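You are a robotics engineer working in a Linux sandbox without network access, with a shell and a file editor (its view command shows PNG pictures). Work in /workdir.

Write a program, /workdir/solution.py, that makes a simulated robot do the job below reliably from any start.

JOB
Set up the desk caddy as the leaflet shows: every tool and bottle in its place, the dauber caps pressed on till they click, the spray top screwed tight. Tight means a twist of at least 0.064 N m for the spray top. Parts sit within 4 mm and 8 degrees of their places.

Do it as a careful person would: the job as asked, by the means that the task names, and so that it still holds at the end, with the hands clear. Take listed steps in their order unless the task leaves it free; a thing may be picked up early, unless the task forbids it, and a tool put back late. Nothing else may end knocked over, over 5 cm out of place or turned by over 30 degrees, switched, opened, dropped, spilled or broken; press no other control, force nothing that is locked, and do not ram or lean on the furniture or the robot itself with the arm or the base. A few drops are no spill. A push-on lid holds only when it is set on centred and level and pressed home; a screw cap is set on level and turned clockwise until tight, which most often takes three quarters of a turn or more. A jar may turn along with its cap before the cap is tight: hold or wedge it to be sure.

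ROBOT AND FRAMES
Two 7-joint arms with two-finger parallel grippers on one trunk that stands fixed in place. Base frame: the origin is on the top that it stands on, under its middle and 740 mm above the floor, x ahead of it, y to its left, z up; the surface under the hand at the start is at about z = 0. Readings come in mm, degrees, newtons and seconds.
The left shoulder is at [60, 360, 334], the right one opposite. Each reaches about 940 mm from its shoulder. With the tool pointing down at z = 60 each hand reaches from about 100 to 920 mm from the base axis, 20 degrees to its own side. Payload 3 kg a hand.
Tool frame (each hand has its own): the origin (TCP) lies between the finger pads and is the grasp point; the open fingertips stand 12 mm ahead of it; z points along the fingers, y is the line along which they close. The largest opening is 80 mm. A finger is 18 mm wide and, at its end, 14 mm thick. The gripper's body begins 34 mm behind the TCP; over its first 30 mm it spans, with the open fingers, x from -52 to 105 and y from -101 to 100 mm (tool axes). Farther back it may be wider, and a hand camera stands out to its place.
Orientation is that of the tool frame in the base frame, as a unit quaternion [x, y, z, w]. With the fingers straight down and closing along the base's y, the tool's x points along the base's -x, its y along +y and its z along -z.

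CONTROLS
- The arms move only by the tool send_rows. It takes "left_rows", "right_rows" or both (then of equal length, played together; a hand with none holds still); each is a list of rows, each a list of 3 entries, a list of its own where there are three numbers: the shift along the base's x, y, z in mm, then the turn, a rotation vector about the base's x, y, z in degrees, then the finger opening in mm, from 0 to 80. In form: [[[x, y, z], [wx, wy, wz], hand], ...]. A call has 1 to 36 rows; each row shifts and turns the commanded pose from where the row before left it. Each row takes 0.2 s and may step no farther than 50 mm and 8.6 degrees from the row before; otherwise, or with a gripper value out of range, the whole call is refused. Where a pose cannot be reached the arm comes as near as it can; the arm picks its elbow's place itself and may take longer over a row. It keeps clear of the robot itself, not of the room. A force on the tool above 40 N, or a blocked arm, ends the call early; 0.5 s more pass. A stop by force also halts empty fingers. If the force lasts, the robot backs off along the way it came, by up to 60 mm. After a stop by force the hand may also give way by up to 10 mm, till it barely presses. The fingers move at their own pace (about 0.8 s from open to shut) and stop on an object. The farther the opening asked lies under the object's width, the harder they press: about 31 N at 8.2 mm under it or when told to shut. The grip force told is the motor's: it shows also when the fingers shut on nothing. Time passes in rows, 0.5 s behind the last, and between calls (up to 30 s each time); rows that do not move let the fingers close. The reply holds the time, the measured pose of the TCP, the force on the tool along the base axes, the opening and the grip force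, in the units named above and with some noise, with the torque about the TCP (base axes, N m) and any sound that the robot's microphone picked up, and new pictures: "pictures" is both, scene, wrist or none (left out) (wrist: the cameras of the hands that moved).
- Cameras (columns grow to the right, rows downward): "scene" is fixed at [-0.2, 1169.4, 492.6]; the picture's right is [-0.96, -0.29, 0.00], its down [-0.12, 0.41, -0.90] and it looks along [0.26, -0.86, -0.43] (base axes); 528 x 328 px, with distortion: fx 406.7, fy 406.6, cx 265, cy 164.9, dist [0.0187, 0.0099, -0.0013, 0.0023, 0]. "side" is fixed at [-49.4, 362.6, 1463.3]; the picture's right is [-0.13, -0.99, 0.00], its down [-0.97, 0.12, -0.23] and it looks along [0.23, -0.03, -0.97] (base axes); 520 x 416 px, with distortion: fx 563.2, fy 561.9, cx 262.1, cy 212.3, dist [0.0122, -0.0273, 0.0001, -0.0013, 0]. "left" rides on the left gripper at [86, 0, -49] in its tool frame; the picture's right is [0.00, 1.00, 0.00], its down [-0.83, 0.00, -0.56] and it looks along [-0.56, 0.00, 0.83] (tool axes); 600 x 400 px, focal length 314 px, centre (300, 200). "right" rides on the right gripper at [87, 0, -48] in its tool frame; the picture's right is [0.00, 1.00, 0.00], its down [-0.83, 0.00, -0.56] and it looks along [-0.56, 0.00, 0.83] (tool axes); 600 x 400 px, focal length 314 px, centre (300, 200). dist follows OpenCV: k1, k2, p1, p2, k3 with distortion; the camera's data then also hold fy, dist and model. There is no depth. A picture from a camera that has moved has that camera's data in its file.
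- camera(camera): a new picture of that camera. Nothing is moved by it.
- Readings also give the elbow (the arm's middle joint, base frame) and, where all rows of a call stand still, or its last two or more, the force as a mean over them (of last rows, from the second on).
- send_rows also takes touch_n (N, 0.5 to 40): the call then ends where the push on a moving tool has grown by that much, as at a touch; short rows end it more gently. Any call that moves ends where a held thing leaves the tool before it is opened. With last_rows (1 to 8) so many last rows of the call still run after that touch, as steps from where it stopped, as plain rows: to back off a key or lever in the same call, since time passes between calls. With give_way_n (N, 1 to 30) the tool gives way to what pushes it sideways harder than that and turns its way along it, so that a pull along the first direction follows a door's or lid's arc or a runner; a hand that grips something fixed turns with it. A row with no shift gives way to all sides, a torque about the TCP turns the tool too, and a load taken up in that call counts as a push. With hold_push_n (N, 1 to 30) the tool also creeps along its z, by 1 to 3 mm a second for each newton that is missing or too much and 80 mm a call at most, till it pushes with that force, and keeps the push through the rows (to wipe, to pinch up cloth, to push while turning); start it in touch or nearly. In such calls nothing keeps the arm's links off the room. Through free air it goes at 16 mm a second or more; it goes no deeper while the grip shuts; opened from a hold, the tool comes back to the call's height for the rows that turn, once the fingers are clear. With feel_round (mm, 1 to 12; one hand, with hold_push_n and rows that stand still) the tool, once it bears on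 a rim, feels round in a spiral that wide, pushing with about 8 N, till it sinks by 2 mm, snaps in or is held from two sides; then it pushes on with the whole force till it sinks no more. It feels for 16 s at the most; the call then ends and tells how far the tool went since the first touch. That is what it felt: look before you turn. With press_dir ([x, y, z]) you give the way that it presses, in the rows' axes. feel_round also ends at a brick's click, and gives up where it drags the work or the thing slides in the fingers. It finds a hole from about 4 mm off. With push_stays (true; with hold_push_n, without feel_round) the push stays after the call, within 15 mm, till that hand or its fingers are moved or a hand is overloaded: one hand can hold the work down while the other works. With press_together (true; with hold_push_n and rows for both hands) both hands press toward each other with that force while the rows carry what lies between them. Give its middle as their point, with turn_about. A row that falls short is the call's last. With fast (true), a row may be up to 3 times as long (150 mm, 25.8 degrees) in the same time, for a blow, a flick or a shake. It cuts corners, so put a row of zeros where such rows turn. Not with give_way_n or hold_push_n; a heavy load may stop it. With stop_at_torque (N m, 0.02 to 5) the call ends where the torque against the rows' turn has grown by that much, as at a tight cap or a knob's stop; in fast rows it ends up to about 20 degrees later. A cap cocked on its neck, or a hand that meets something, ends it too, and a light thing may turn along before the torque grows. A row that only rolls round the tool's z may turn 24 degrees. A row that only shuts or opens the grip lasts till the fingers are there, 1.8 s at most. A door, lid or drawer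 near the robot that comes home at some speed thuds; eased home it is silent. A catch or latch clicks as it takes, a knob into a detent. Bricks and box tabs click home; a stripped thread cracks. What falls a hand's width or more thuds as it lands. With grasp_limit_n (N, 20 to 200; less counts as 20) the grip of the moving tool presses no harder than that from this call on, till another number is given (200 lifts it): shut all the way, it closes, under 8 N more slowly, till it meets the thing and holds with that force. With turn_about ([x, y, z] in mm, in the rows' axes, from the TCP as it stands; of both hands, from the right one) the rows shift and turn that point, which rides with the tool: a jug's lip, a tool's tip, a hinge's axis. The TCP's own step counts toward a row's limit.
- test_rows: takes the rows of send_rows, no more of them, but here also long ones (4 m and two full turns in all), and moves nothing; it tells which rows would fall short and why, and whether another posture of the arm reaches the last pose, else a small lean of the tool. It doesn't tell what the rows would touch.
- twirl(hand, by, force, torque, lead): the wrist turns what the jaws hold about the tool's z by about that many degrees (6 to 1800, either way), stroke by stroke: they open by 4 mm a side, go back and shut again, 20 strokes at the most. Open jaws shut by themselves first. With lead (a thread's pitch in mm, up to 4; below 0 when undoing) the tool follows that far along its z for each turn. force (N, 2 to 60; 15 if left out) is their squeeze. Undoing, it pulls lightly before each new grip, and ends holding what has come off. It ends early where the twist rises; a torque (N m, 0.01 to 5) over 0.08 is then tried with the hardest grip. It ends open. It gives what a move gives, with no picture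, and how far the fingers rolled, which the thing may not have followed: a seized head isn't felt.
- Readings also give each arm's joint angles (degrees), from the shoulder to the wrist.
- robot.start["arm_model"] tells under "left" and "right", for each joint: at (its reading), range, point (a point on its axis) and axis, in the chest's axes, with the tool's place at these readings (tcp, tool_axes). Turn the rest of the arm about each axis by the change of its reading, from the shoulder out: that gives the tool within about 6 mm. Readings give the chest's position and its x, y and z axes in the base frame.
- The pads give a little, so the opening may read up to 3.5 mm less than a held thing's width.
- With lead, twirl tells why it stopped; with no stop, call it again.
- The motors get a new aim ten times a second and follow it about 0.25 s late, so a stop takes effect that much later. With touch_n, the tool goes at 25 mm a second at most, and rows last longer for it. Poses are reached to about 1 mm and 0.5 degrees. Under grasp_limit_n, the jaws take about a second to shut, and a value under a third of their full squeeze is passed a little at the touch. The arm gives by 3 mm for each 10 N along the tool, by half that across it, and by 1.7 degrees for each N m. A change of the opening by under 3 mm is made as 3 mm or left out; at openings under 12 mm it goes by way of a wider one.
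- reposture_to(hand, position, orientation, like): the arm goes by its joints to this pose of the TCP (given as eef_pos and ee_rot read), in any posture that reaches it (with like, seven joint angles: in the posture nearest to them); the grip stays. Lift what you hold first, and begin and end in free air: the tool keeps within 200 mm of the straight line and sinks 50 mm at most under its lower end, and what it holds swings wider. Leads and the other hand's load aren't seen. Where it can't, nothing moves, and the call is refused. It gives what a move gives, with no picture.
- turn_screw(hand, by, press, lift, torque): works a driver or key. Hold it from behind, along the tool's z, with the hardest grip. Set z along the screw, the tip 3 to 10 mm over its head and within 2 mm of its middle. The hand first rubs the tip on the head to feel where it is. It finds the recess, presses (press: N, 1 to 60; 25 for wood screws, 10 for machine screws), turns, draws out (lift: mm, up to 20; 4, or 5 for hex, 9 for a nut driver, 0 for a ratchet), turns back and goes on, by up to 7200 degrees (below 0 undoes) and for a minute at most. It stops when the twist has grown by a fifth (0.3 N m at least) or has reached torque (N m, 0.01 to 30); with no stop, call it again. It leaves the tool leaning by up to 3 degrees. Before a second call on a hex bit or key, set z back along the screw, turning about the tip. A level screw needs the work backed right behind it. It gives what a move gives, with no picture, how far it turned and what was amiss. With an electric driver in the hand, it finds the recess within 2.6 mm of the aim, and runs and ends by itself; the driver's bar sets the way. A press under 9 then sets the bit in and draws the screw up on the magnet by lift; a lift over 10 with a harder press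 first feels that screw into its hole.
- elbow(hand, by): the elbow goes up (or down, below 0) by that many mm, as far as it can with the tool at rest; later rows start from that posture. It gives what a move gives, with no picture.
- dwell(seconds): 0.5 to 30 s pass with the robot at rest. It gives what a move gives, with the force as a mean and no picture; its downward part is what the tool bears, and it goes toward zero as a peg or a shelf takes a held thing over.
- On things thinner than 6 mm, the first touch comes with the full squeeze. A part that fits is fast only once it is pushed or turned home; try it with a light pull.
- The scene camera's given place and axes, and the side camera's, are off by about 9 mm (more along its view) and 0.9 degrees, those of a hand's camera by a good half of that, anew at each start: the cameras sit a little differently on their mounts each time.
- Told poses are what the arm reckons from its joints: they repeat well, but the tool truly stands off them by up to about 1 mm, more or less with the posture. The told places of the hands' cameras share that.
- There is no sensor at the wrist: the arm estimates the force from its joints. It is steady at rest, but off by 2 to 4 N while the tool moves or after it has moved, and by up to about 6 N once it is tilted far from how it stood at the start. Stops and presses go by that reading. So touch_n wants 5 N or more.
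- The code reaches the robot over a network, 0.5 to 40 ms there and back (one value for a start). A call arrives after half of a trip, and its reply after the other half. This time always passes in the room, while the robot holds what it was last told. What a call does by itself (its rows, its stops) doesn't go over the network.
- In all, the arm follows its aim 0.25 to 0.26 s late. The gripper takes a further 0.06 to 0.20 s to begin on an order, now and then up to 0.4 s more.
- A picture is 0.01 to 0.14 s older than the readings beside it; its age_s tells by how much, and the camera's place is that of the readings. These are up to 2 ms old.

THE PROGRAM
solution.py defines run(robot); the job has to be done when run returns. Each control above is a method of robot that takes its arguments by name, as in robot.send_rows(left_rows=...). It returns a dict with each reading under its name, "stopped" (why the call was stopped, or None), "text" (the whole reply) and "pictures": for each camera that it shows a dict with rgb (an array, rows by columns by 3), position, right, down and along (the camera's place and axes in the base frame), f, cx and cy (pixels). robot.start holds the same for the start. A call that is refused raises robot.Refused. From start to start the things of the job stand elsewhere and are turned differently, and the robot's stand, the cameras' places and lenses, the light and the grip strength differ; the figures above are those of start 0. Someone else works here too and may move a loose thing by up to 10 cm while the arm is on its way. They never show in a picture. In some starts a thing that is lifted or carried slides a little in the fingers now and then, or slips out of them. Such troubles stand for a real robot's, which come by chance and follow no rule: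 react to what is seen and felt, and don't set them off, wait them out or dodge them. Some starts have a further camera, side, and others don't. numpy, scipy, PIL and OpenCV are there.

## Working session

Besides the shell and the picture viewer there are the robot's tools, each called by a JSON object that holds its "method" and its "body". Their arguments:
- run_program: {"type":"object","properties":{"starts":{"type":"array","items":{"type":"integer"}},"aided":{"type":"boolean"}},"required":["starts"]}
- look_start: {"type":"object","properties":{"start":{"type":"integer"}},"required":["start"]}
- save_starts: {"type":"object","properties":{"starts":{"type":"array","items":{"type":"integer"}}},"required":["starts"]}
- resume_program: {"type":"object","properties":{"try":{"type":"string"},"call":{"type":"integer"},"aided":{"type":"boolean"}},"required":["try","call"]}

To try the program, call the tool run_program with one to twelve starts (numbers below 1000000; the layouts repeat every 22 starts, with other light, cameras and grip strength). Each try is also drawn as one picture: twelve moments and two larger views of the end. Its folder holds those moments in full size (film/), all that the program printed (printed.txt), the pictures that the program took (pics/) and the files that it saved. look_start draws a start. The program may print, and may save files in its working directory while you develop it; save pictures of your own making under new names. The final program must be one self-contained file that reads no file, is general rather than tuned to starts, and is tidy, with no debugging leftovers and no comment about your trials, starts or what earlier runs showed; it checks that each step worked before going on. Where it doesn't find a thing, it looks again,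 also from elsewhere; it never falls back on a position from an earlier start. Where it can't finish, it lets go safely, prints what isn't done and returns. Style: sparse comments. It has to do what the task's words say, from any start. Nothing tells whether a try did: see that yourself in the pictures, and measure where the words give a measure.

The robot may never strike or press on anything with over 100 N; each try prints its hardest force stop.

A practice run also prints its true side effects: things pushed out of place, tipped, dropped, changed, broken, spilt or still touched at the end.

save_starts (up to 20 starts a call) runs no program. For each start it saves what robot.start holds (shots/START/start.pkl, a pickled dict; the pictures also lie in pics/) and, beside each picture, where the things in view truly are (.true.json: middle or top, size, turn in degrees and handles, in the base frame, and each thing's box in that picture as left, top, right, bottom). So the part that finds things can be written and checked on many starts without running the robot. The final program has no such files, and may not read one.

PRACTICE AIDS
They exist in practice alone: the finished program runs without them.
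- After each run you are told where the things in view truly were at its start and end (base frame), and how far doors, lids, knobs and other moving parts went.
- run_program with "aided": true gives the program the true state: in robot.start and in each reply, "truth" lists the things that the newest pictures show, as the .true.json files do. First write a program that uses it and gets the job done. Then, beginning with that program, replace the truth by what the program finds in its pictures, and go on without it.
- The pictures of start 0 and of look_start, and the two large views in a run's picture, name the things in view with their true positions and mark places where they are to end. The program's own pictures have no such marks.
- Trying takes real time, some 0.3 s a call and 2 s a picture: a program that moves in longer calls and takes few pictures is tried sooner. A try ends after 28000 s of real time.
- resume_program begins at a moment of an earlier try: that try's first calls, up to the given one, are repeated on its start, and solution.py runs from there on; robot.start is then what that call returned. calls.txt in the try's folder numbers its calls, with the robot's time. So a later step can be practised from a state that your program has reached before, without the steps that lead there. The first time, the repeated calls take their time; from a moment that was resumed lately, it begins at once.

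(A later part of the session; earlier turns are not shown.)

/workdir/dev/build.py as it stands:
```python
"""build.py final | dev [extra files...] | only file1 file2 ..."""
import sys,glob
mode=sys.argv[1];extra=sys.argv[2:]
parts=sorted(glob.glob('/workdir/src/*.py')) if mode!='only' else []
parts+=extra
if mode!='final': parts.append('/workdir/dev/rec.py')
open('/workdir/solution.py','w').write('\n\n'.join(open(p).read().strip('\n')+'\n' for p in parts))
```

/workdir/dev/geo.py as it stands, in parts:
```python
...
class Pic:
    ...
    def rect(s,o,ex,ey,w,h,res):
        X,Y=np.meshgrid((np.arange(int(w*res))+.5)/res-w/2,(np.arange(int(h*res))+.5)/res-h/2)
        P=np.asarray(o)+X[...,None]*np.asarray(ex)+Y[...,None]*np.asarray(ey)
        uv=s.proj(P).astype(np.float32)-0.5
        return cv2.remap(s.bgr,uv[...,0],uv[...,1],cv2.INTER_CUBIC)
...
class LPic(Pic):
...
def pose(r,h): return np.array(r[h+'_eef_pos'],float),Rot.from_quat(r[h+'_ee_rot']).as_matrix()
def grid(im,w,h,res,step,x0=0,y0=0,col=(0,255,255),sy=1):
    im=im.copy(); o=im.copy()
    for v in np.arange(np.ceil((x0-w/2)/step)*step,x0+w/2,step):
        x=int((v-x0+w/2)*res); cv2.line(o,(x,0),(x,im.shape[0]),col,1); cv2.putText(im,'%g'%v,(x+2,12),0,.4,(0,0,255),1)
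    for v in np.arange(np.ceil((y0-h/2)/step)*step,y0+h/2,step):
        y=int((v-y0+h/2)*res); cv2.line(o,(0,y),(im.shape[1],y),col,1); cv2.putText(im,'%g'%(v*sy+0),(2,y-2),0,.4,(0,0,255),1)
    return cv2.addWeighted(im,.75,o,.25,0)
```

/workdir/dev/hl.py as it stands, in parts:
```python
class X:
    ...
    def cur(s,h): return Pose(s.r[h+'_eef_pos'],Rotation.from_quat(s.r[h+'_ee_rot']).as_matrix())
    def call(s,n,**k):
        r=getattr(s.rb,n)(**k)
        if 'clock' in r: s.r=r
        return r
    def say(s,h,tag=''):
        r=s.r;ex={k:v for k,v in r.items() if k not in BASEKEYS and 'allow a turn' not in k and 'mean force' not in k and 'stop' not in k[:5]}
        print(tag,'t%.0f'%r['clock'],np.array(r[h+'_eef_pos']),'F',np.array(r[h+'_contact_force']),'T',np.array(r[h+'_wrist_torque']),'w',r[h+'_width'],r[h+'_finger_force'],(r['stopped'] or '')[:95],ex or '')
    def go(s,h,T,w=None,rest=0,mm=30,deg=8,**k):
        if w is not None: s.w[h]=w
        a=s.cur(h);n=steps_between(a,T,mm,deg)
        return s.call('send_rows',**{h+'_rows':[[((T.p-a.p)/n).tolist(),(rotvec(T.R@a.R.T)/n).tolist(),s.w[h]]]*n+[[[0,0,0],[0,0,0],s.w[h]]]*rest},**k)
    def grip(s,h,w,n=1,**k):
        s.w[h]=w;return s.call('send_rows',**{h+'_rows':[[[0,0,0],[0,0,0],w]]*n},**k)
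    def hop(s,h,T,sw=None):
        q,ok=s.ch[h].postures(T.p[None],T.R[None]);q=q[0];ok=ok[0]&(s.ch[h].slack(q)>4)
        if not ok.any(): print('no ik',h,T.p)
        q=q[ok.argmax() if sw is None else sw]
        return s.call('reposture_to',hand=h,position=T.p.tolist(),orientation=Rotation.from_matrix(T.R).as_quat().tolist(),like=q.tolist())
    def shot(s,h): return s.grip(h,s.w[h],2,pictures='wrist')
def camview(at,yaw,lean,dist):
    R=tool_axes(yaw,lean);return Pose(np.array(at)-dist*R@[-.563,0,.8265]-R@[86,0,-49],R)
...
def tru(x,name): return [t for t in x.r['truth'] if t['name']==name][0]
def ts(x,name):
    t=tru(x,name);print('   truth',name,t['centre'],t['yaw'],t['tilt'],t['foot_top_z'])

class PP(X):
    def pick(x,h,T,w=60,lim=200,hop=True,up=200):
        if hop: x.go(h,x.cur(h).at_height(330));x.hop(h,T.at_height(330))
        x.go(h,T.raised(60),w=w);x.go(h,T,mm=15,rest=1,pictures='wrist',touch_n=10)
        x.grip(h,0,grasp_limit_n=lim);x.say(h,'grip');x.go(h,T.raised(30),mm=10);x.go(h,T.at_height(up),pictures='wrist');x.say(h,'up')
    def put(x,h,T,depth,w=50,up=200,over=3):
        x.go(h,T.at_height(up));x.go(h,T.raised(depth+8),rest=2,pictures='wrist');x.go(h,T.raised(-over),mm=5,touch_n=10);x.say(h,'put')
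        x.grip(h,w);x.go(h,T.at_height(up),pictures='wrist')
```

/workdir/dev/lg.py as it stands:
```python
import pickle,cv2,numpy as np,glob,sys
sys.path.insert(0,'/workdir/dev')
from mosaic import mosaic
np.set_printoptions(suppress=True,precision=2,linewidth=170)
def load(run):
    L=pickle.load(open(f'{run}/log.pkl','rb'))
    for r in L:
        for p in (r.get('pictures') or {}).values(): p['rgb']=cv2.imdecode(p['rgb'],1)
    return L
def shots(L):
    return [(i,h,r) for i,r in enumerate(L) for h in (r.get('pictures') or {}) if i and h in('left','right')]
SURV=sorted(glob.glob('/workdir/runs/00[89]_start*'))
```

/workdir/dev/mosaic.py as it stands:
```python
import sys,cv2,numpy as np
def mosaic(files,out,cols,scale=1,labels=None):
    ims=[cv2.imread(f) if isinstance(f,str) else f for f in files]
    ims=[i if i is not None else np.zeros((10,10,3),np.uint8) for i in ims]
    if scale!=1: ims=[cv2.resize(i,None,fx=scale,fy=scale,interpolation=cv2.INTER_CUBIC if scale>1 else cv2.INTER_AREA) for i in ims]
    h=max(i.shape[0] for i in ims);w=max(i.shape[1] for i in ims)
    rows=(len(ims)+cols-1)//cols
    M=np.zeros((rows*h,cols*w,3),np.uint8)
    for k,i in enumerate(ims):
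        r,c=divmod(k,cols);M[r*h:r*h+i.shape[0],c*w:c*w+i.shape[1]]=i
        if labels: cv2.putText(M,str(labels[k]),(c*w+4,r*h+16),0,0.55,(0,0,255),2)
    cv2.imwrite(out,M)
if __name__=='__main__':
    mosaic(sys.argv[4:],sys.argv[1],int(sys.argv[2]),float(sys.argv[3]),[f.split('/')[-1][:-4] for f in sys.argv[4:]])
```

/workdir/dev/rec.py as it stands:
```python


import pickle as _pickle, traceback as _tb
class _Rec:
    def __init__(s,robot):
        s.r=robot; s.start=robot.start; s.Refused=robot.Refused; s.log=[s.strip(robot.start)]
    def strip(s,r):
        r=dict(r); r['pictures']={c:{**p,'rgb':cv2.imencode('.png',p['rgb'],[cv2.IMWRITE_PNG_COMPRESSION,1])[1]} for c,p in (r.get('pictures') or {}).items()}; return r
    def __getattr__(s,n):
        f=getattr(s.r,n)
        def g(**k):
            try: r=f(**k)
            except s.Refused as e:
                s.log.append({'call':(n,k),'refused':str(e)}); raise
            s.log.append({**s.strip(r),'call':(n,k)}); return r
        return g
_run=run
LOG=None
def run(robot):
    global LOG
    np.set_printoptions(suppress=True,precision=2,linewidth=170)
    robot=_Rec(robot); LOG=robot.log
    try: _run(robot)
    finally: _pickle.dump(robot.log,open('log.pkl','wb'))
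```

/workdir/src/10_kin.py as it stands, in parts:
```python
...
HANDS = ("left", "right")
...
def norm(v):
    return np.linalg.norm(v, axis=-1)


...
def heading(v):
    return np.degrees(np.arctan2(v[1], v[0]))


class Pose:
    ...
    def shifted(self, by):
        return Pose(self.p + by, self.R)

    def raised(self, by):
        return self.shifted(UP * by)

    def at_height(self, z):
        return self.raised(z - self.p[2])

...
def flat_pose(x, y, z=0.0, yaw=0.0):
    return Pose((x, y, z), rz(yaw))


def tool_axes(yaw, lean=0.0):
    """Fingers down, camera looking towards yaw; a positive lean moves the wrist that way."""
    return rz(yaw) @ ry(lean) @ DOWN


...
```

```bash
cd /workdir && cat > /tmp/o.py <<'E'
import pickle,glob,collections
c=collections.Counter();keys=collections.Counter()
for f in glob.glob('runs/01[3-9]*/log.pkl')+glob.glob('runs/02*/log.pkl'):
    for r in pickle.load(open(f,'rb')):
        T=r.get('truth') or []
        c[len(T)]+=1
        for t in T:
            c[t['name']]+=1
            for k in t: keys[k]+=1
print(c,keys)
E
python /tmp/o.py; python - <<'E'
import json,glob
for f in glob.glob('/workdir/runs/020*/pics/*.json')[:6]+glob.glob('/workdir/shots/*/pics/*true.json'):
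    j=json.load(open(f))
    for t in j.get('things',[]):
        if 'spray' in t['name']: print(f[9:],t)
E
ls runs/020*/ runs/020*/film
```

```text
Counter({16: 288, 'desk caddy': 288, 'spotted cup': 288, 'dome brush': 288, 'caddy divider': 288, 'pocket ruler': 288, 'paper creaser': 288, 'black dauber': 288, 'teal dauber': 288, 'pink dauber': 288, 'spritz bottle': 288, 'mini mister': 288, 'stamp scrubber': 288, 'mop brush': 288, 'glue pen': 288, 'detail brush': 288, 'dauber cap': 288}) Counter({'name': 4608, 'centre': 4608, 'size': 4608, 'yaw': 4608, 'tilt': 4608, 'foot_top_z': 4608})
runs/020_start56/:
calls.txt
film
film.png
log.pkl
pics
printed.txt
solution.py

runs/020_start56/film:
00_191s.png
01_191s.png
02_202s.png
03_202s.png
04_213s.png
05_213s.png
06_226s.png
07_226s.png
08_239s.png
09_239s.png
10_250s.png
11_250s.png
```

```bash
cd /workdir && cat > dev/exp7.py <<'E'
def run(robot):
    x=PP(robot);h='right';x.w[h]=0
    def rep(tag):
        r=x.r;t=tru(x,'spritz bottle');print(tag,'z',r[h+'_eef_pos'][2],'yaw %.0f'%heading(-x.cur(h).R[:,0]),'F',r[h+'_contact_force'],'Tz',r[h+'_wrist_torque'][2],'b',t['yaw'],t['tilt'],r.get('heard',''),(r['stopped'] or '')[20:70])
    for s,F in enumerate((15,15,15,28,28)):
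        x.grip(h,0,5,hold_push_n=F);rep('push')
        for k in range(4):
            x.call('send_rows',right_rows=[[[0,0,0],[0,0,-10],0]]*3,hold_push_n=F);rep('turn')
        x.call('send_rows',right_rows=[[[0,0,F*.3/2],[0,0,0],0]]*2);rep('ease')
        x.grip(h,32)
        x.call('send_rows',right_rows=[[[0,0,0],[0,0,20],32]]*6);x.grip(h,0);rep('shut')
    x.grip(h,32);x.go(h,x.cur(h).raised(40),rest=2,pictures='wrist')
E
python dev/build.py only src/10_kin.py dev/hl.py dev/exp7.py
```

```text
(no output)
```

{"method": "resume_program", "body": {"try": "019_start56", "call": 115, "aided": true}}

```text
start 56: the program ran to its end; ended at 262 s after 47 calls; force stops 0; side effects: caddy spritz is still touched; picture: runs/021_start56/film.png
truly, at the start (base frame, mm): desk caddy middle [299.0, 87.0, 15.0], turned -89.0 degrees; spotted cup middle [433.0, 180.0, 39.0], turned -72.0 degrees; dome brush middle [559.0, -195.0, 28.0], turned 40.0 degrees; caddy divider middle [466.0, -48.0, 44.0], turned -109.0 degrees; pocket ruler middle [320.0, 372.0, 16.0], turned -165.0 degrees; paper creaser middle [403.0, 404.0, 17.0], turned -165.0 degrees; black dauber middle [460.0, -248.0, 39.0], turned -45.0 degrees; teal dauber middle [112.0, -99.0, 39.0], turned 107.0 degrees; pink dauber middle [205.0, -235.0, 39.0], turned 154.0 degrees; spritz bottle middle [381.0, -109.0, 40.0], turned -45.0 degrees; mini mister middle [318.0, -98.0, 41.0], turned 46.0 degrees; stamp scrubber middle [83.0, -38.0, 31.0], turned 33.0 degrees; mop brush middle [279.0, 354.0, 20.0], turned -165.0 degrees; glue pen middle [361.0, 397.0, 20.0], turned -165.0 degrees; detail brush middle [449.0, 408.0, 19.0], turned -165.0 degrees; dauber cap middle [122.0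, -167.0, 10.0], turned 93.0 degrees
truly, at the end (base frame, mm): desk caddy middle [299.0, 88.0, 15.0], turned -89.0 degrees; spotted cup middle [433.0, 180.0, 39.0], turned -72.0 degrees; dome brush middle [559.0, -195.0, 28.0], turned 40.0 degrees; caddy divider middle [299.0, 108.0, 46.0], turned -179.0 degrees; pocket ruler middle [320.0, 372.0, 16.0], turned -165.0 degrees; paper creaser middle [403.0, 404.0, 17.0], turned -165.0 degrees; black dauber middle [342.0, 73.0, 45.0], turned -14.0 degrees; teal dauber middle [112.0, -99.0, 39.0], turned 107.0 degrees; pink dauber middle [205.0, -235.0, 39.0], turned 154.0 degrees; spritz bottle middle [260.0, 71.0, 86.0], turned 16.0 degrees; mini mister middle [260.0, 21.0, 47.0], turned 137.0 degrees; stamp scrubber middle [83.0, -38.0, 31.0], turned 33.0 degrees; mop brush middle [279.0, 354.0, 20.0], turned -165.0 degrees; glue pen middle [361.0, 397.0, 20.0], turned -165.0 degrees; detail brush middle [449.0, 408.0, 19.0], turned -165.0 degrees; dauber cap middle [122.0, -167.0, 10.0], turned 93.0 degrees
push z 92.8 yaw 110 F [-2.1, -5.3, 16.1] Tz 0.1 b 46.0 0  
turn z 92.6 yaw 80 F [-1.0, -5.4, 16.2] Tz -0.04 b 46.0 1  
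turn z 92.3 yaw 50 F [-1.1, -2.0, 12.5] Tz 0.01 b 46.0 1  
turn z 92.0 yaw 20 F [-0.6, -4.3, 15.0] Tz 0.09 b 46.0 1  
turn z 91.5 yaw -10 F [-2.0, -4.6, 14.3] Tz -0.08 b 45.0 0  
ease z 91.5 yaw -10 F [-0.9, -1.4, 5.5] Tz -0.04 b 45.0 0  
shut z 90.2 yaw 110 F [-0.4, 1.0, -0.1] Tz -0.13 b 45.0 0  
push z 90.0 yaw 110 F [-3.2, -2.1, 14.5] Tz -0.17 b 45.0 0  
turn z 89.9 yaw 80 F [-2.5, -2.7, 14.5] Tz -0.06 b 46.0 0  
turn z 89.6 yaw 50 F [-0.9, -2.3, 13.7] Tz 0.09 b 46.0 0  
turn z 89.2 yaw 20 F [-0.3, -3.5, 15.9] Tz 0.03 b 45.0 0  
turn z 89.0 yaw -10 F [-0.4, -4.2, 16.4] Tz 0.03 b 45.0 0  
ease z 89.0 yaw -10 F [0.2, -1.8, 6.9] Tz 0.03 b 45.0 0  
shut z 87.3 yaw 110 F [-0.7, 0.7, -1.0] Tz -0.08 b 46.0 0  
push z 87.2 yaw 110 F [-2.5, -2.4, 13.9] Tz -0.04 b 46.0 0  
turn z 86.9 yaw 80 F [-1.3, -3.4, 15.8] Tz -0.04 b 45.0 0  
turn z 86.5 yaw 50 F [-0.9, -5.3, 14.9] Tz -0.01 b 45.0 0  
turn z 86.2 yaw 20 F [-1.8, -3.4, 15.2] Tz -0.03 b 45.0 0  
turn z 86.0 yaw -10 F [-1.9, -3.2, 15.2] Tz -0.05 b 45.0 0  
ease z 86.1 yaw -10 F [-0.2, -0.8, 3.3] Tz -0.03 b 45.0 0  
shut z 84.6 yaw 110 F [0.8, 0.5, 0.3] Tz -0.11 b 45.0 0  
push z 84.3 yaw 110 F [-4.4, -7.6, 27.5] Tz -0.05 b 45.0 1  
turn z 84.0 yaw 80 F [-4.1, -6.6, 26.0] Tz -0.02 b 45.0 1  
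turn z 83.4 yaw 50 F [-3.4, -8.9, 28.4] Tz 0.07 b 46.0 1  
turn z 83.2 yaw 20 F [-3.8, -8.1, 30.0] Tz -0.01 b 43.0 1  
turn z 83.0 yaw -10 F [-4.6, -7.6, 27.6] Tz -0.01 b 40.0 1  
ease z 83.2 yaw -10 F [-1.2, -0.6, 8.6] Tz 0.0 b 40.0 1  
shut z 80.3 yaw 110 F [0.0, -0.1, -0.7] Tz 0.01 b 40.0 0  
push z 80.4 yaw 110 F [-4.7, -10.7, 28.2] Tz 0.06 b 40.0 0  
turn z 80.0 yaw 81 F [-4.8, -5.6, 26.2] Tz 0.27 b 21.0 0  
turn z 80.1 yaw 51 F [-2.8, -3.6, 27.6] Tz 0.21 b -1.0 0  
turn z 79.5 yaw 21 F [2.1, -5.6, 26.9] Tz 0.22 b -23.0 0  
turn z 79.0 yaw -9 F [2.5, -13.8, 30.9] Tz 0.22 b -50.0 0  
ease z 79.5 yaw -10 F [5.7, -2.9, 10.1] Tz -0.02 b -51.0 1  
shut z 76.1 yaw 110 F [-0.9, 0.2, 0.4] Tz -0.11 b 16.0 0
```

```bash
cd /workdir && head -12 runs/021*/printed.txt
```

```text
push z 92.8 yaw 110 F [-2.1, -5.3, 16.1] Tz 0.1 b 46.0 0  
turn z 92.6 yaw 80 F [-1.0, -5.4, 16.2] Tz -0.04 b 46.0 1  
turn z 92.3 yaw 50 F [-1.1, -2.0, 12.5] Tz 0.01 b 46.0 1  
turn z 92.0 yaw 20 F [-0.6, -4.3, 15.0] Tz 0.09 b 46.0 1  
turn z 91.5 yaw -10 F [-2.0, -4.6, 14.3] Tz -0.08 b 45.0 0  
ease z 91.5 yaw -10 F [-0.9, -1.4, 5.5] Tz -0.04 b 45.0 0  
shut z 90.2 yaw 110 F [-0.4, 1.0, -0.1] Tz -0.13 b 45.0 0  
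push z 90.0 yaw 110 F [-3.2, -2.1, 14.5] Tz -0.17 b 45.0 0  
turn z 89.9 yaw 80 F [-2.5, -2.7, 14.5] Tz -0.06 b 46.0 0  
turn z 89.6 yaw 50 F [-0.9, -2.3, 13.7] Tz 0.09 b 46.0 0  
turn z 89.2 yaw 20 F [-0.3, -3.5, 15.9] Tz 0.03 b 45.0 0  
turn z 89.0 yaw -10 F [-0.4, -4.2, 16.4] Tz 0.03 b 45.0 0  
```

```bash
cd /workdir && cat > dev/exp7.py <<'E'
def run(robot):
    x=PP(robot);h='right';x.w[h]=0
    def rep(tag):
        r=x.r;t=tru(x,'spritz bottle');print(tag,'z',r[h+'_eef_pos'][2],'F',r[h+'_contact_force'][2],'Tz',r[h+'_wrist_torque'][2],'b',t['yaw'],t['tilt'],r.get('heard',''),(r['stopped'] or '')[20:70],end='|')
    T0=x.cur(h)
    for s,F in enumerate((18,18,18,18,18,18,25)):
        x.grip(h,0,5,hold_push_n=F);rep('\npush')
        for k in range(4):
            x.call('send_rows',right_rows=[[[0,0,0],[0,0,-10],0]]*3,hold_push_n=F);rep('')
        z=x.cur(h).p[2]
        x.call('send_rows',right_rows=[[[0,0,F*.45/2],[0,0,0],0]]*2);rep('\nease')
        x.grip(h,32)
        x.go(h,T0.at_height(z+(2 if s==0 else 0)),rest=1);x.grip(h,0);rep('shut')
    x.grip(h,32);x.go(h,x.cur(h).raised(40),rest=2,pictures='wrist')
E
python dev/build.py only src/10_kin.py dev/hl.py dev/exp7.py
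```

```text
(no output)
```

{"method": "resume_program", "body": {"try": "019_start56", "call": 115, "aided": true}}

```text
start 56: the program ran to its end; ended at 299 s after 65 calls; force stops 0; side effects: none; picture: runs/022_start56/film.png
truly, at the start (base frame, mm): desk caddy middle [299.0, 87.0, 15.0], turned -89.0 degrees; spotted cup middle [433.0, 180.0, 39.0], turned -72.0 degrees; dome brush middle [559.0, -195.0, 28.0], turned 40.0 degrees; caddy divider middle [466.0, -48.0, 44.0], turned -109.0 degrees; pocket ruler middle [320.0, 372.0, 16.0], turned -165.0 degrees; paper creaser middle [403.0, 404.0, 17.0], turned -165.0 degrees; black dauber middle [460.0, -248.0, 39.0], turned -45.0 degrees; teal dauber middle [112.0, -99.0, 39.0], turned 107.0 degrees; pink dauber middle [205.0, -235.0, 39.0], turned 154.0 degrees; spritz bottle middle [381.0, -109.0, 40.0], turned -45.0 degrees; mini mister middle [318.0, -98.0, 41.0], turned 46.0 degrees; stamp scrubber middle [83.0, -38.0, 31.0], turned 33.0 degrees; mop brush middle [279.0, 354.0, 20.0], turned -165.0 degrees; glue pen middle [361.0, 397.0, 20.0], turned -165.0 degrees; detail brush middle [449.0, 408.0, 19.0], turned -165.0 degrees; dauber cap middle [122.0, -167.0, 10.0], turned 93.0 degrees
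truly, at the end (base frame, mm): desk caddy middle [299.0, 88.0, 15.0], turned -89.0 degrees; spotted cup middle [433.0, 180.0, 39.0], turned -72.0 degrees; dome brush middle [559.0, -195.0, 28.0], turned 40.0 degrees; caddy divider middle [299.0, 108.0, 46.0], turned -179.0 degrees; pocket ruler middle [320.0, 372.0, 16.0], turned -165.0 degrees; paper creaser middle [403.0, 404.0, 17.0], turned -165.0 degrees; black dauber middle [342.0, 73.0, 45.0], turned -14.0 degrees; teal dauber middle [112.0, -99.0, 39.0], turned 107.0 degrees; pink dauber middle [205.0, -235.0, 39.0], turned 154.0 degrees; spritz bottle middle [260.0, 72.0, 46.0], turned -73.0 degrees; mini mister middle [261.0, 21.0, 47.0], turned 137.0 degrees; stamp scrubber middle [83.0, -38.0, 31.0], turned 33.0 degrees; mop brush middle [279.0, 354.0, 20.0], turned -165.0 degrees; glue pen middle [361.0, 397.0, 20.0], turned -165.0 degrees; detail brush middle [449.0, 408.0, 19.0], turned -165.0 degrees; dauber cap middle [122.0, -167.0, 10.0], turned 93.0 degrees

push z 92.8 F 18.3 Tz 0.1 b 46.0 0  | z 92.5 F 15.3 Tz 0.02 b 46.0 1  | z 92.2 F 17.3 Tz -0.01 b 46.0 1  | z 91.8 F 19.5 Tz 0.06 b 46.0 1  | z 91.5 F 17.7 Tz -0.12 b 45.0 1  |
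ease z 91.9 F -1.8 Tz -0.07 b 46.0 1  |shut z 93.8 F -0.8 Tz -0.06 b 45.0 1  |
push z 93.6 F 17.2 Tz 0.01 b 45.0 1  | z 93.2 F 17.2 Tz -0.06 b 45.0 1  | z 92.9 F 19.4 Tz -0.02 b 45.0 1  | z 92.5 F 15.7 Tz 0.02 b 45.0 1  | z 92.1 F 16.5 Tz -0.12 b 45.0 0  |
ease z 92.6 F -0.4 Tz 0.01 b 45.0 1  |shut z 92.7 F -0.3 Tz -0.12 b 45.0 1  |
push z 91.8 F 18.7 Tz -0.11 b 45.0 1  | z 91.3 F 18.4 Tz 0.11 b 45.0 1  | z 91.1 F 18.7 Tz 0.0 b 44.0 1  | z 90.8 F 17.6 Tz 0.04 b 44.0 1  | z 90.4 F 19.5 Tz -0.03 b 43.0 0  |
ease z 90.3 F 1.4 Tz 0.01 b 43.0 0  |shut z 90.7 F -0.2 Tz 0.0 b 44.0 0  |
push z 90.8 F 18.6 Tz -0.08 b 44.0 1  | z 90.6 F 15.1 Tz -0.08 b 43.0 1  | z 89.9 F 14.8 Tz 0.01 b 43.0 1  | z 89.6 F 16.2 Tz -0.05 b 43.0 0  | z 89.4 F 16.7 Tz -0.03 b 43.0 1  |
ease z 90.7 F -1.2 Tz 0.03 b 43.0 1  |shut z 88.6 F -0.3 Tz 0.05 b 45.0 0  |
push z 88.4 F 18.1 Tz 0.04 b 45.0 1  | z 88.0 F 16.8 Tz -0.06 b 45.0 1  | z 87.5 F 18.3 Tz -0.04 b 44.0 1  | z 87.2 F 16.7 Tz -0.09 b 44.0 0  | z 86.8 F 17.8 Tz 0.0 b 43.0 0  |
ease z 87.3 F -0.6 Tz 0.02 b 43.0 0  |shut z 86.4 F 0.7 Tz 0.02 b 43.0 0  |
push z 86.2 F 17.6 Tz 0.05 b 43.0 1  | z 85.9 F 16.1 Tz 0.05 b 43.0 1  | z 85.8 F 15.7 Tz -0.04 b 43.0 1  | z 85.4 F 17.2 Tz 0.05 b 43.0 1  | z 85.0 F 17.2 Tz 0.15 b 41.0 0  |
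ease z 85.0 F 0.6 Tz -0.02 b 40.0 0  |shut z 84.4 F -0.2 Tz 0.0 b 40.0 1  |
push z 84.3 F 22.9 Tz -0.02 b 40.0 1  | z 84.3 F 25.0 Tz 0.22 b 17.0 1  | z 84.3 F 24.1 Tz 0.25 b -12.0 1  | z 84.3 F 27.6 Tz 0.14 b -42.0 1  | z 84.1 F 25.6 Tz 0.26 b -72.0 1  |
ease z 85.3 F -0.5 Tz -0.08 b -73.0 0  |shut z 83.7 F 1.7 Tz -0.12 b -73.0 0  |
```

```bash
cd /workdir && cat > dev/exp8.py <<'E'
def run(robot):
    x=PP(robot);h='right';x.w[h]=32
    x.go(h,x.cur(h).at_height(330));x.hop(h,Pose([250,-50,330],tool_axes(60)))
    x.go(h,camview([260,71,85],60,-30,170),w=80,rest=2,pictures='wrist')
    x.go(h,camview([260,71,85],30,-45,170),w=80,rest=2,pictures='wrist')
    x.go(h,x.cur(h).at_height(330))
    # dome, cup
    cad=flat_pose(299,87.5,0,-89)
    t=tru(x,'dome brush')['centre']
    x.pick(h,Pose([t[0],t[1],40],tool_axes(20)),80)
    x.go(h,x.cur(h).at_height(330));x.hop('left',camview([400,-20,320],-90,-56,200));x.shot('left')
    def show():
        x.hop(h,Pose([400,-150,330],tool_axes(90)));x.go(h,Pose([400,-20,330],tool_axes(90)));x.shot(h);x.say(h,'show');x.call('camera',camera='left');x.go(h,Pose([400,-150,330],tool_axes(90)))
    show()
    x.hop('left',Pose([200,760,380],tool_axes(70)))
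    T=Pose(cad([-108.3,-43.3,46]),tool_axes(45));x.hop(h,T.at_height(300));x.put(h,T,20,66);ts(x,'dome brush')
    x.pick(h,Pose([83,-38,48],tool_axes(150)),55)
    x.go(h,x.cur(h).at_height(330));x.hop('left',camview([400,-20,320],-90,-56,200));x.shot('left');show()
    x.hop('left',Pose([200,760,380],tool_axes(70)))
    T=Pose(cad([116,-40,54]),tool_axes(91));x.hop(h,T.at_height(300));x.put(h,T,26,46);ts(x,'stamp scrubber')
    x.pick(h,Pose([433,180,64],tool_axes(-72+180)),80)
    x.go(h,x.cur(h).at_height(330));x.hop(h,Pose([400,-150,330],tool_axes(90)));x.hop('left',camview([400,-20,320],-90,-56,200));x.shot('left');show()
    x.hop('left',Pose([200,760,380],tool_axes(70)))
    T=Pose(cad([-90.8,35.7,70]),tool_axes(91));x.hop(h,T.at_height(300));x.put(h,T,26,70);ts(x,'spotted cup')
E
python dev/build.py only src/10_kin.py dev/hl.py dev/exp8.py; tail -1 runs/022*/calls.txt
```

```text
180 299.1 s send_rows
```

{"method": "resume_program", "body": {"try": "022_start56", "call": 180, "aided": true}}

```text
start 56: the program ran to its end; ended at 432 s after 72 calls; force stops 0; side effects: none; picture: runs/023_start56/film.png
truly, at the start (base frame, mm): desk caddy middle [299.0, 87.0, 15.0], turned -89.0 degrees; spotted cup middle [433.0, 180.0, 39.0], turned -72.0 degrees; dome brush middle [559.0, -195.0, 28.0], turned 40.0 degrees; caddy divider middle [466.0, -48.0, 44.0], turned -109.0 degrees; pocket ruler middle [320.0, 372.0, 16.0], turned -165.0 degrees; paper creaser middle [403.0, 404.0, 17.0], turned -165.0 degrees; black dauber middle [460.0, -248.0, 39.0], turned -45.0 degrees; teal dauber middle [112.0, -99.0, 39.0], turned 107.0 degrees; pink dauber middle [205.0, -235.0, 39.0], turned 154.0 degrees; spritz bottle middle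 [381.0, -109.0, 40.0], turned -45.0 degrees; mini mister middle [318.0, -98.0, 41.0], turned 46.0 degrees; stamp scrubber middle [83.0, -38.0, 31.0], turned 33.0 degrees; mop brush middle [279.0, 354.0, 20.0], turned -165.0 degrees; glue pen middle [361.0, 397.0, 20.0], turned -165.0 degrees; detail brush middle [449.0, 408.0, 19.0], turned -165.0 degrees; dauber cap middle [122.0, -167.0, 10.0], turned 93.0 degrees
truly, at the end (base frame, mm): desk caddy middle [298.0, 89.0, 15.0], turned -89.0 degrees; spotted cup middle [334.0, 204.0, 49.0], turned -82.0 degrees; dome brush middle [722.0, -135.0, 28.0], turned 24.0 degrees; caddy divider middle [298.0, 110.0, 46.0], turned -179.0 degrees; pocket ruler middle [320.0, 372.0, 16.0], turned -165.0 degrees; paper creaser middle [403.0, 404.0, 17.0], turned -165.0 degrees; black dauber middle [341.0, 74.0, 45.0], turned -14.0 degrees; teal dauber middle [112.0, -99.0, 39.0], turned 107.0 degrees; pink dauber middle [205.0, -235.0, 39.0], turned 154.0 degrees; spritz bottle middle [259.0, 73.0, 46.0], turned -73.0 degrees; mini mister middle [260.0, 22.0, 47.0], turned 137.0 degrees; stamp scrubber middle [260.0, -28.0, 37.0], turned -21.0 degrees; mop brush middle [279.0, 354.0, 20.0], turned -165.0 degrees; glue pen middle [361.0, 397.0, 20.0], turned -165.0 degrees; detail brush middle [449.0, 408.0, 19.0], turned -165.0 degrees; dauber cap middle [122.0, -167.0, 10.0], turned 93.0 degrees
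grip t322 [ 559.4 -195.5   39.7] F [-0.1  0.2  2.6] T [-0.04  0.11  0.04] w 50.4 31.0  
up t325 [ 559.1 -194.8  190.9] F [ 0.9  0.2 -0.1] T [-0.03  0.07 -0.02] w 0.0 21.7 stopped in row 5 (right hand): the held thing left the tool; the commanded pose is now the meas {'heard': 'thud'}
show t335 [399.2 -19.4 330. ] F [-0.4 -0.4 -0.1] T [ 0.06 -0.13 -0.15] w 0.0 21.0  
put t348 [253.6 194.   42.1] F [1.5 0.8 1.1] T [-0.1   0.15 -0.04] w 0.0 21.2  
   truth dome brush [722.0, -135.0, 28.0] 24.0 0 [0.0, 57.0]
grip t362 [ 82.8 -38.1  48.3] F [0.7 0.8 0.1] T [-0.1  -0.14  0.  ] w 31.1 30.6  
up t365 [ 82.3 -37.7 200. ] F [-0.7  0.6 -0.9] T [-0.16 -0.17 -0.05] w 31.1 31.3  
show t376 [399.4 -20.3 330.6] F [-0.1 -0.8 -0.9] T [0.12 0.04 0.06] w 31.1 31.1  
put t388 [260.8 -27.7  54.1] F [-0.8  2.8  1.6] T [-0.1  -0.13  0.08] w 31.0 31.0 stopped in row 8 (right hand): the force on the tool changed by as much as was asked; the comma 
   truth stamp scrubber [260.0, -28.0, 37.0] -21.0 0 [6.0, 68.0]
grip t402 [432.4 179.7  63.6] F [1.  1.8 1.8] T [-0.2   0.06 -0.01] w 55.0 30.8  
up t405 [433.3 180.1 200.3] F [ 0.5  1.8 -3.8] T [-0.24  0.07  0.1 ] w 55.0 30.2  
show t417 [399.4 -21.  329.9] F [ 0.  -0.6 -2.4] T [ 0.04 -0.07  0.  ] w 55.0 30.7  
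put t430 [332.8 180.3  95.1] F [ 1.   1.1 -2. ] T [-0.17  0.02  0.  ] w 53.5 26.0 stopped in row 5 (right hand): the force on the tool changed by as much as was asked; the comma 
   truth spotted cup [334.0, 204.0, 49.0] -82.0 32 [-10.0, 107.0]
```

```bash
cd /workdir && cat > /tmp/o.py <<'E'
import sys; sys.path.insert(0,'/workdir/dev')
from lg import *
from geo import LPic,pose,grid
L=load('runs/023_start56')
S=[(i,h,r['pictures'][h]['rgb'][...,::-1]) for i,h,r in shots(L)]
print([(i,h[0]) for i,h,_ in S])
for i in range(8,13): t=[t for t in L[i]['truth'] if t['name']=='dome brush'][0];print(i,L[i]['clock'],L[i]['right_eef_pos'],L[i]['right_width'],t['centre'],t['tilt'])
def side(i,j,w=60,z=(-20,80),res=4):
    p=LPic(L[i]['pictures']['left']);c,R=pose(L[j],'right')
    im=p.rect(c+[0,0,-(z[0]+z[1])/2],[1,0,0],[0,0,-1],2*w,z[1]-z[0],res)
    return grid(im,2*w,z[1]-z[0],res,10,0,(z[0]+z[1])/2)
lf=[i for i,h,_ in S if h=='left' and 'clock' not in L[i]]
rt={i:im for i,h,im in S if h=='right'};k=sorted(rt)
mosaic([side(i,i-1) for i in lf[1:]]+[cv2.resize(rt[k[1]][100:300,180:420],None,fx=2,fy=2)]+[rt[j][:,60:540] for j in (k[2],k[-2],k[-1])],'view/a.png',3)
E
python /tmp/o.py
```

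```text
[(3, 'r'), (4, 'r'), (9, 'r'), (12, 'r'), (15, 'l'), (18, 'r'), (19, 'l'), (24, 'r'), (27, 'r'), (31, 'r'), (34, 'r'), (37, 'l'), (40, 'r'), (41, 'l'), (46, 'r'), (49, 'r'), (53, 'r'), (56, 'r'), (60, 'l'), (63, 'r'), (64, 'l'), (69, 'r'), (72, 'r')]
8 317.0 [558.6, -196.1, 100.2] 80.0 [559.0, -195.0, 28.0] 0
9 320.1 [559.4, -195.4, 39.8] 80.0 [559.0, -195.0, 28.0] 0
10 321.8 [559.4, -195.5, 39.7] 50.4 [559.0, -195.0, 28.0] 0
11 323.1 [558.7, -194.4, 70.1] 50.4 [559.0, -194.0, 59.0] 1
12 324.6 [559.1, -194.8, 190.9] 0.0 [717.0, -134.0, 30.0] 5
```

View /workdir/view/a.png

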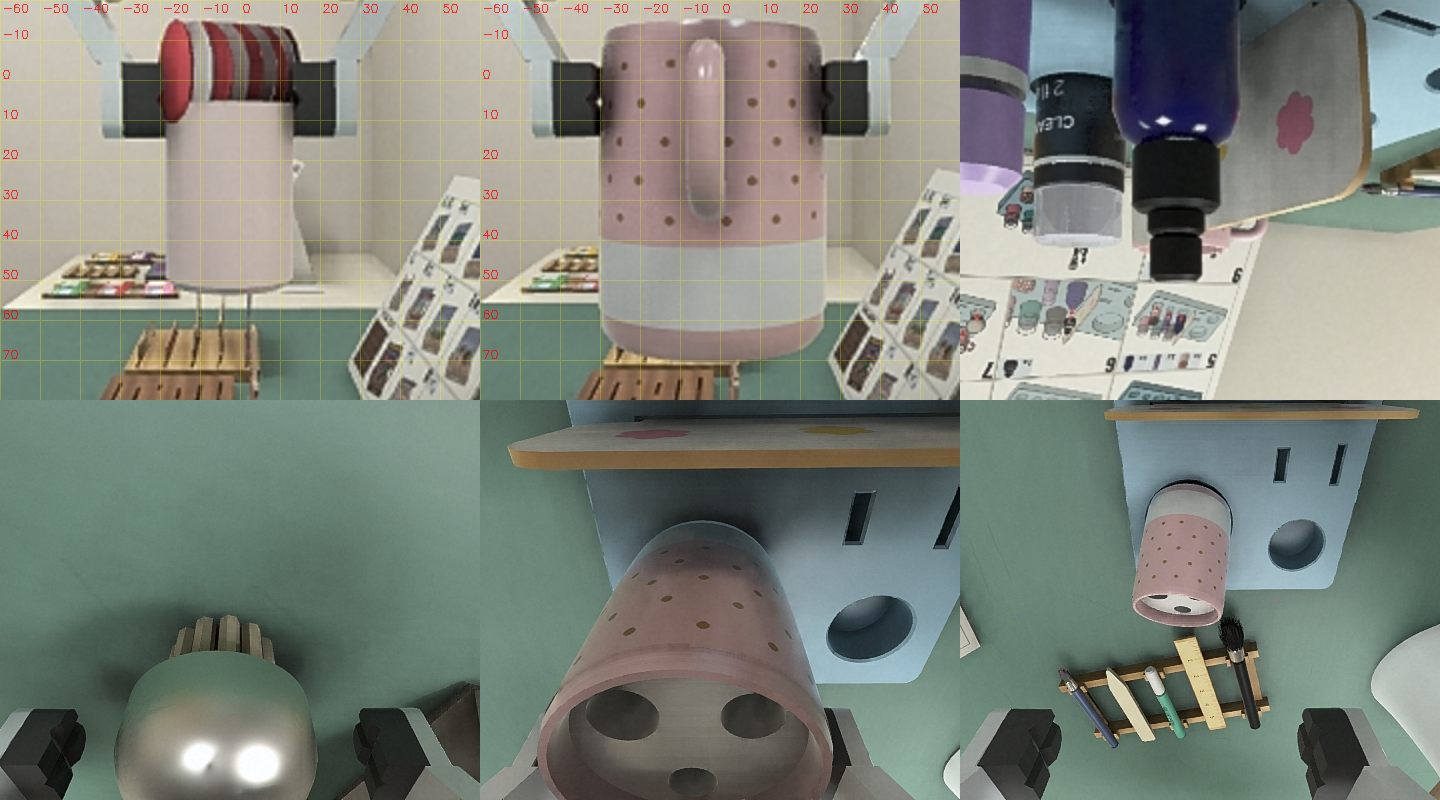

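```bash
cd /workdir && cat > dev/exp9.py <<'E'
def run(robot):
    x=PP(robot);h='right'
    for k in HANDS: x.go(k,x.cur(k).at_height(360))
    x.hop('left',Pose([200,760,380],tool_axes(70)))
    for rep in range(3):
      for name,z,w in (('dome brush',38,80),('black dauber',58,55),('pink dauber',58,55),('spritz bottle',54,55),('mini mister',68,40)):
        t=tru(x,name)
        if t['tilt']>5: continue
        T=Pose([t['centre'][0],t['centre'][1],z],tool_axes(20))
        x.go(h,x.cur(h).at_height(200));x.go(h,T.at_height(200),w=w);x.go(h,T.raised(60),rest=1)
        c=tru(x,name)['centre']
        if norm(np.array(c[:2])-T.p[:2])>3:
            print(name,'moved',np.array(c[:2])-T.p[:2],'t',x.r['clock']);T=Pose([c[0],c[1],z],T.R);x.go(h,T.raised(60),rest=1)
        x.go(h,T,mm=15,rest=1,touch_n=10)
        c=tru(x,name)['centre']
        if norm(np.array(c[:2])-T.p[:2])>3: print(name,'moved late',np.array(c[:2])-T.p[:2],'t',x.r['clock']);continue
        x.grip(h,0);off0=np.array(tru(x,name)['centre'])-x.cur(h).p;t0=x.r['clock']
        way=[T.raised(k) for k in (15,40,80,120)]+[T.raised(120).shifted([-20*k,20*k,0]) for k in (1,3,5,3,1,0)]+[T.raised(40)]
        lost=False;last=off0
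        for k,P in enumerate(way):
            x.go(h,P,mm=20);t=tru(x,name);off=np.array(t['centre'])-x.cur(h).p
            if norm(off-last)>2 or x.r['stopped']: print(name[:6],rep,'k',k,'t %.0f'%x.r['clock'],'dt %.1f'%(x.r['clock']-t0),'off',(off-off0).round(),'tilt',t['tilt'],'w',x.r['right_width'],x.r.get('heard',''));last=off
            if x.r['right_width']<5: lost=True;break
        if not lost: x.go(h,T.raised(-2),mm=8,touch_n=6)
        x.grip(h,w)
        if lost: t=tru(x,name);print('   lies',np.array(t['centre'])-T.p,t['tilt'])
    print('grip',x.r['clock'])
E
python dev/build.py only src/10_kin.py dev/hl.py dev/exp9.py
```

```text
(no output)
```

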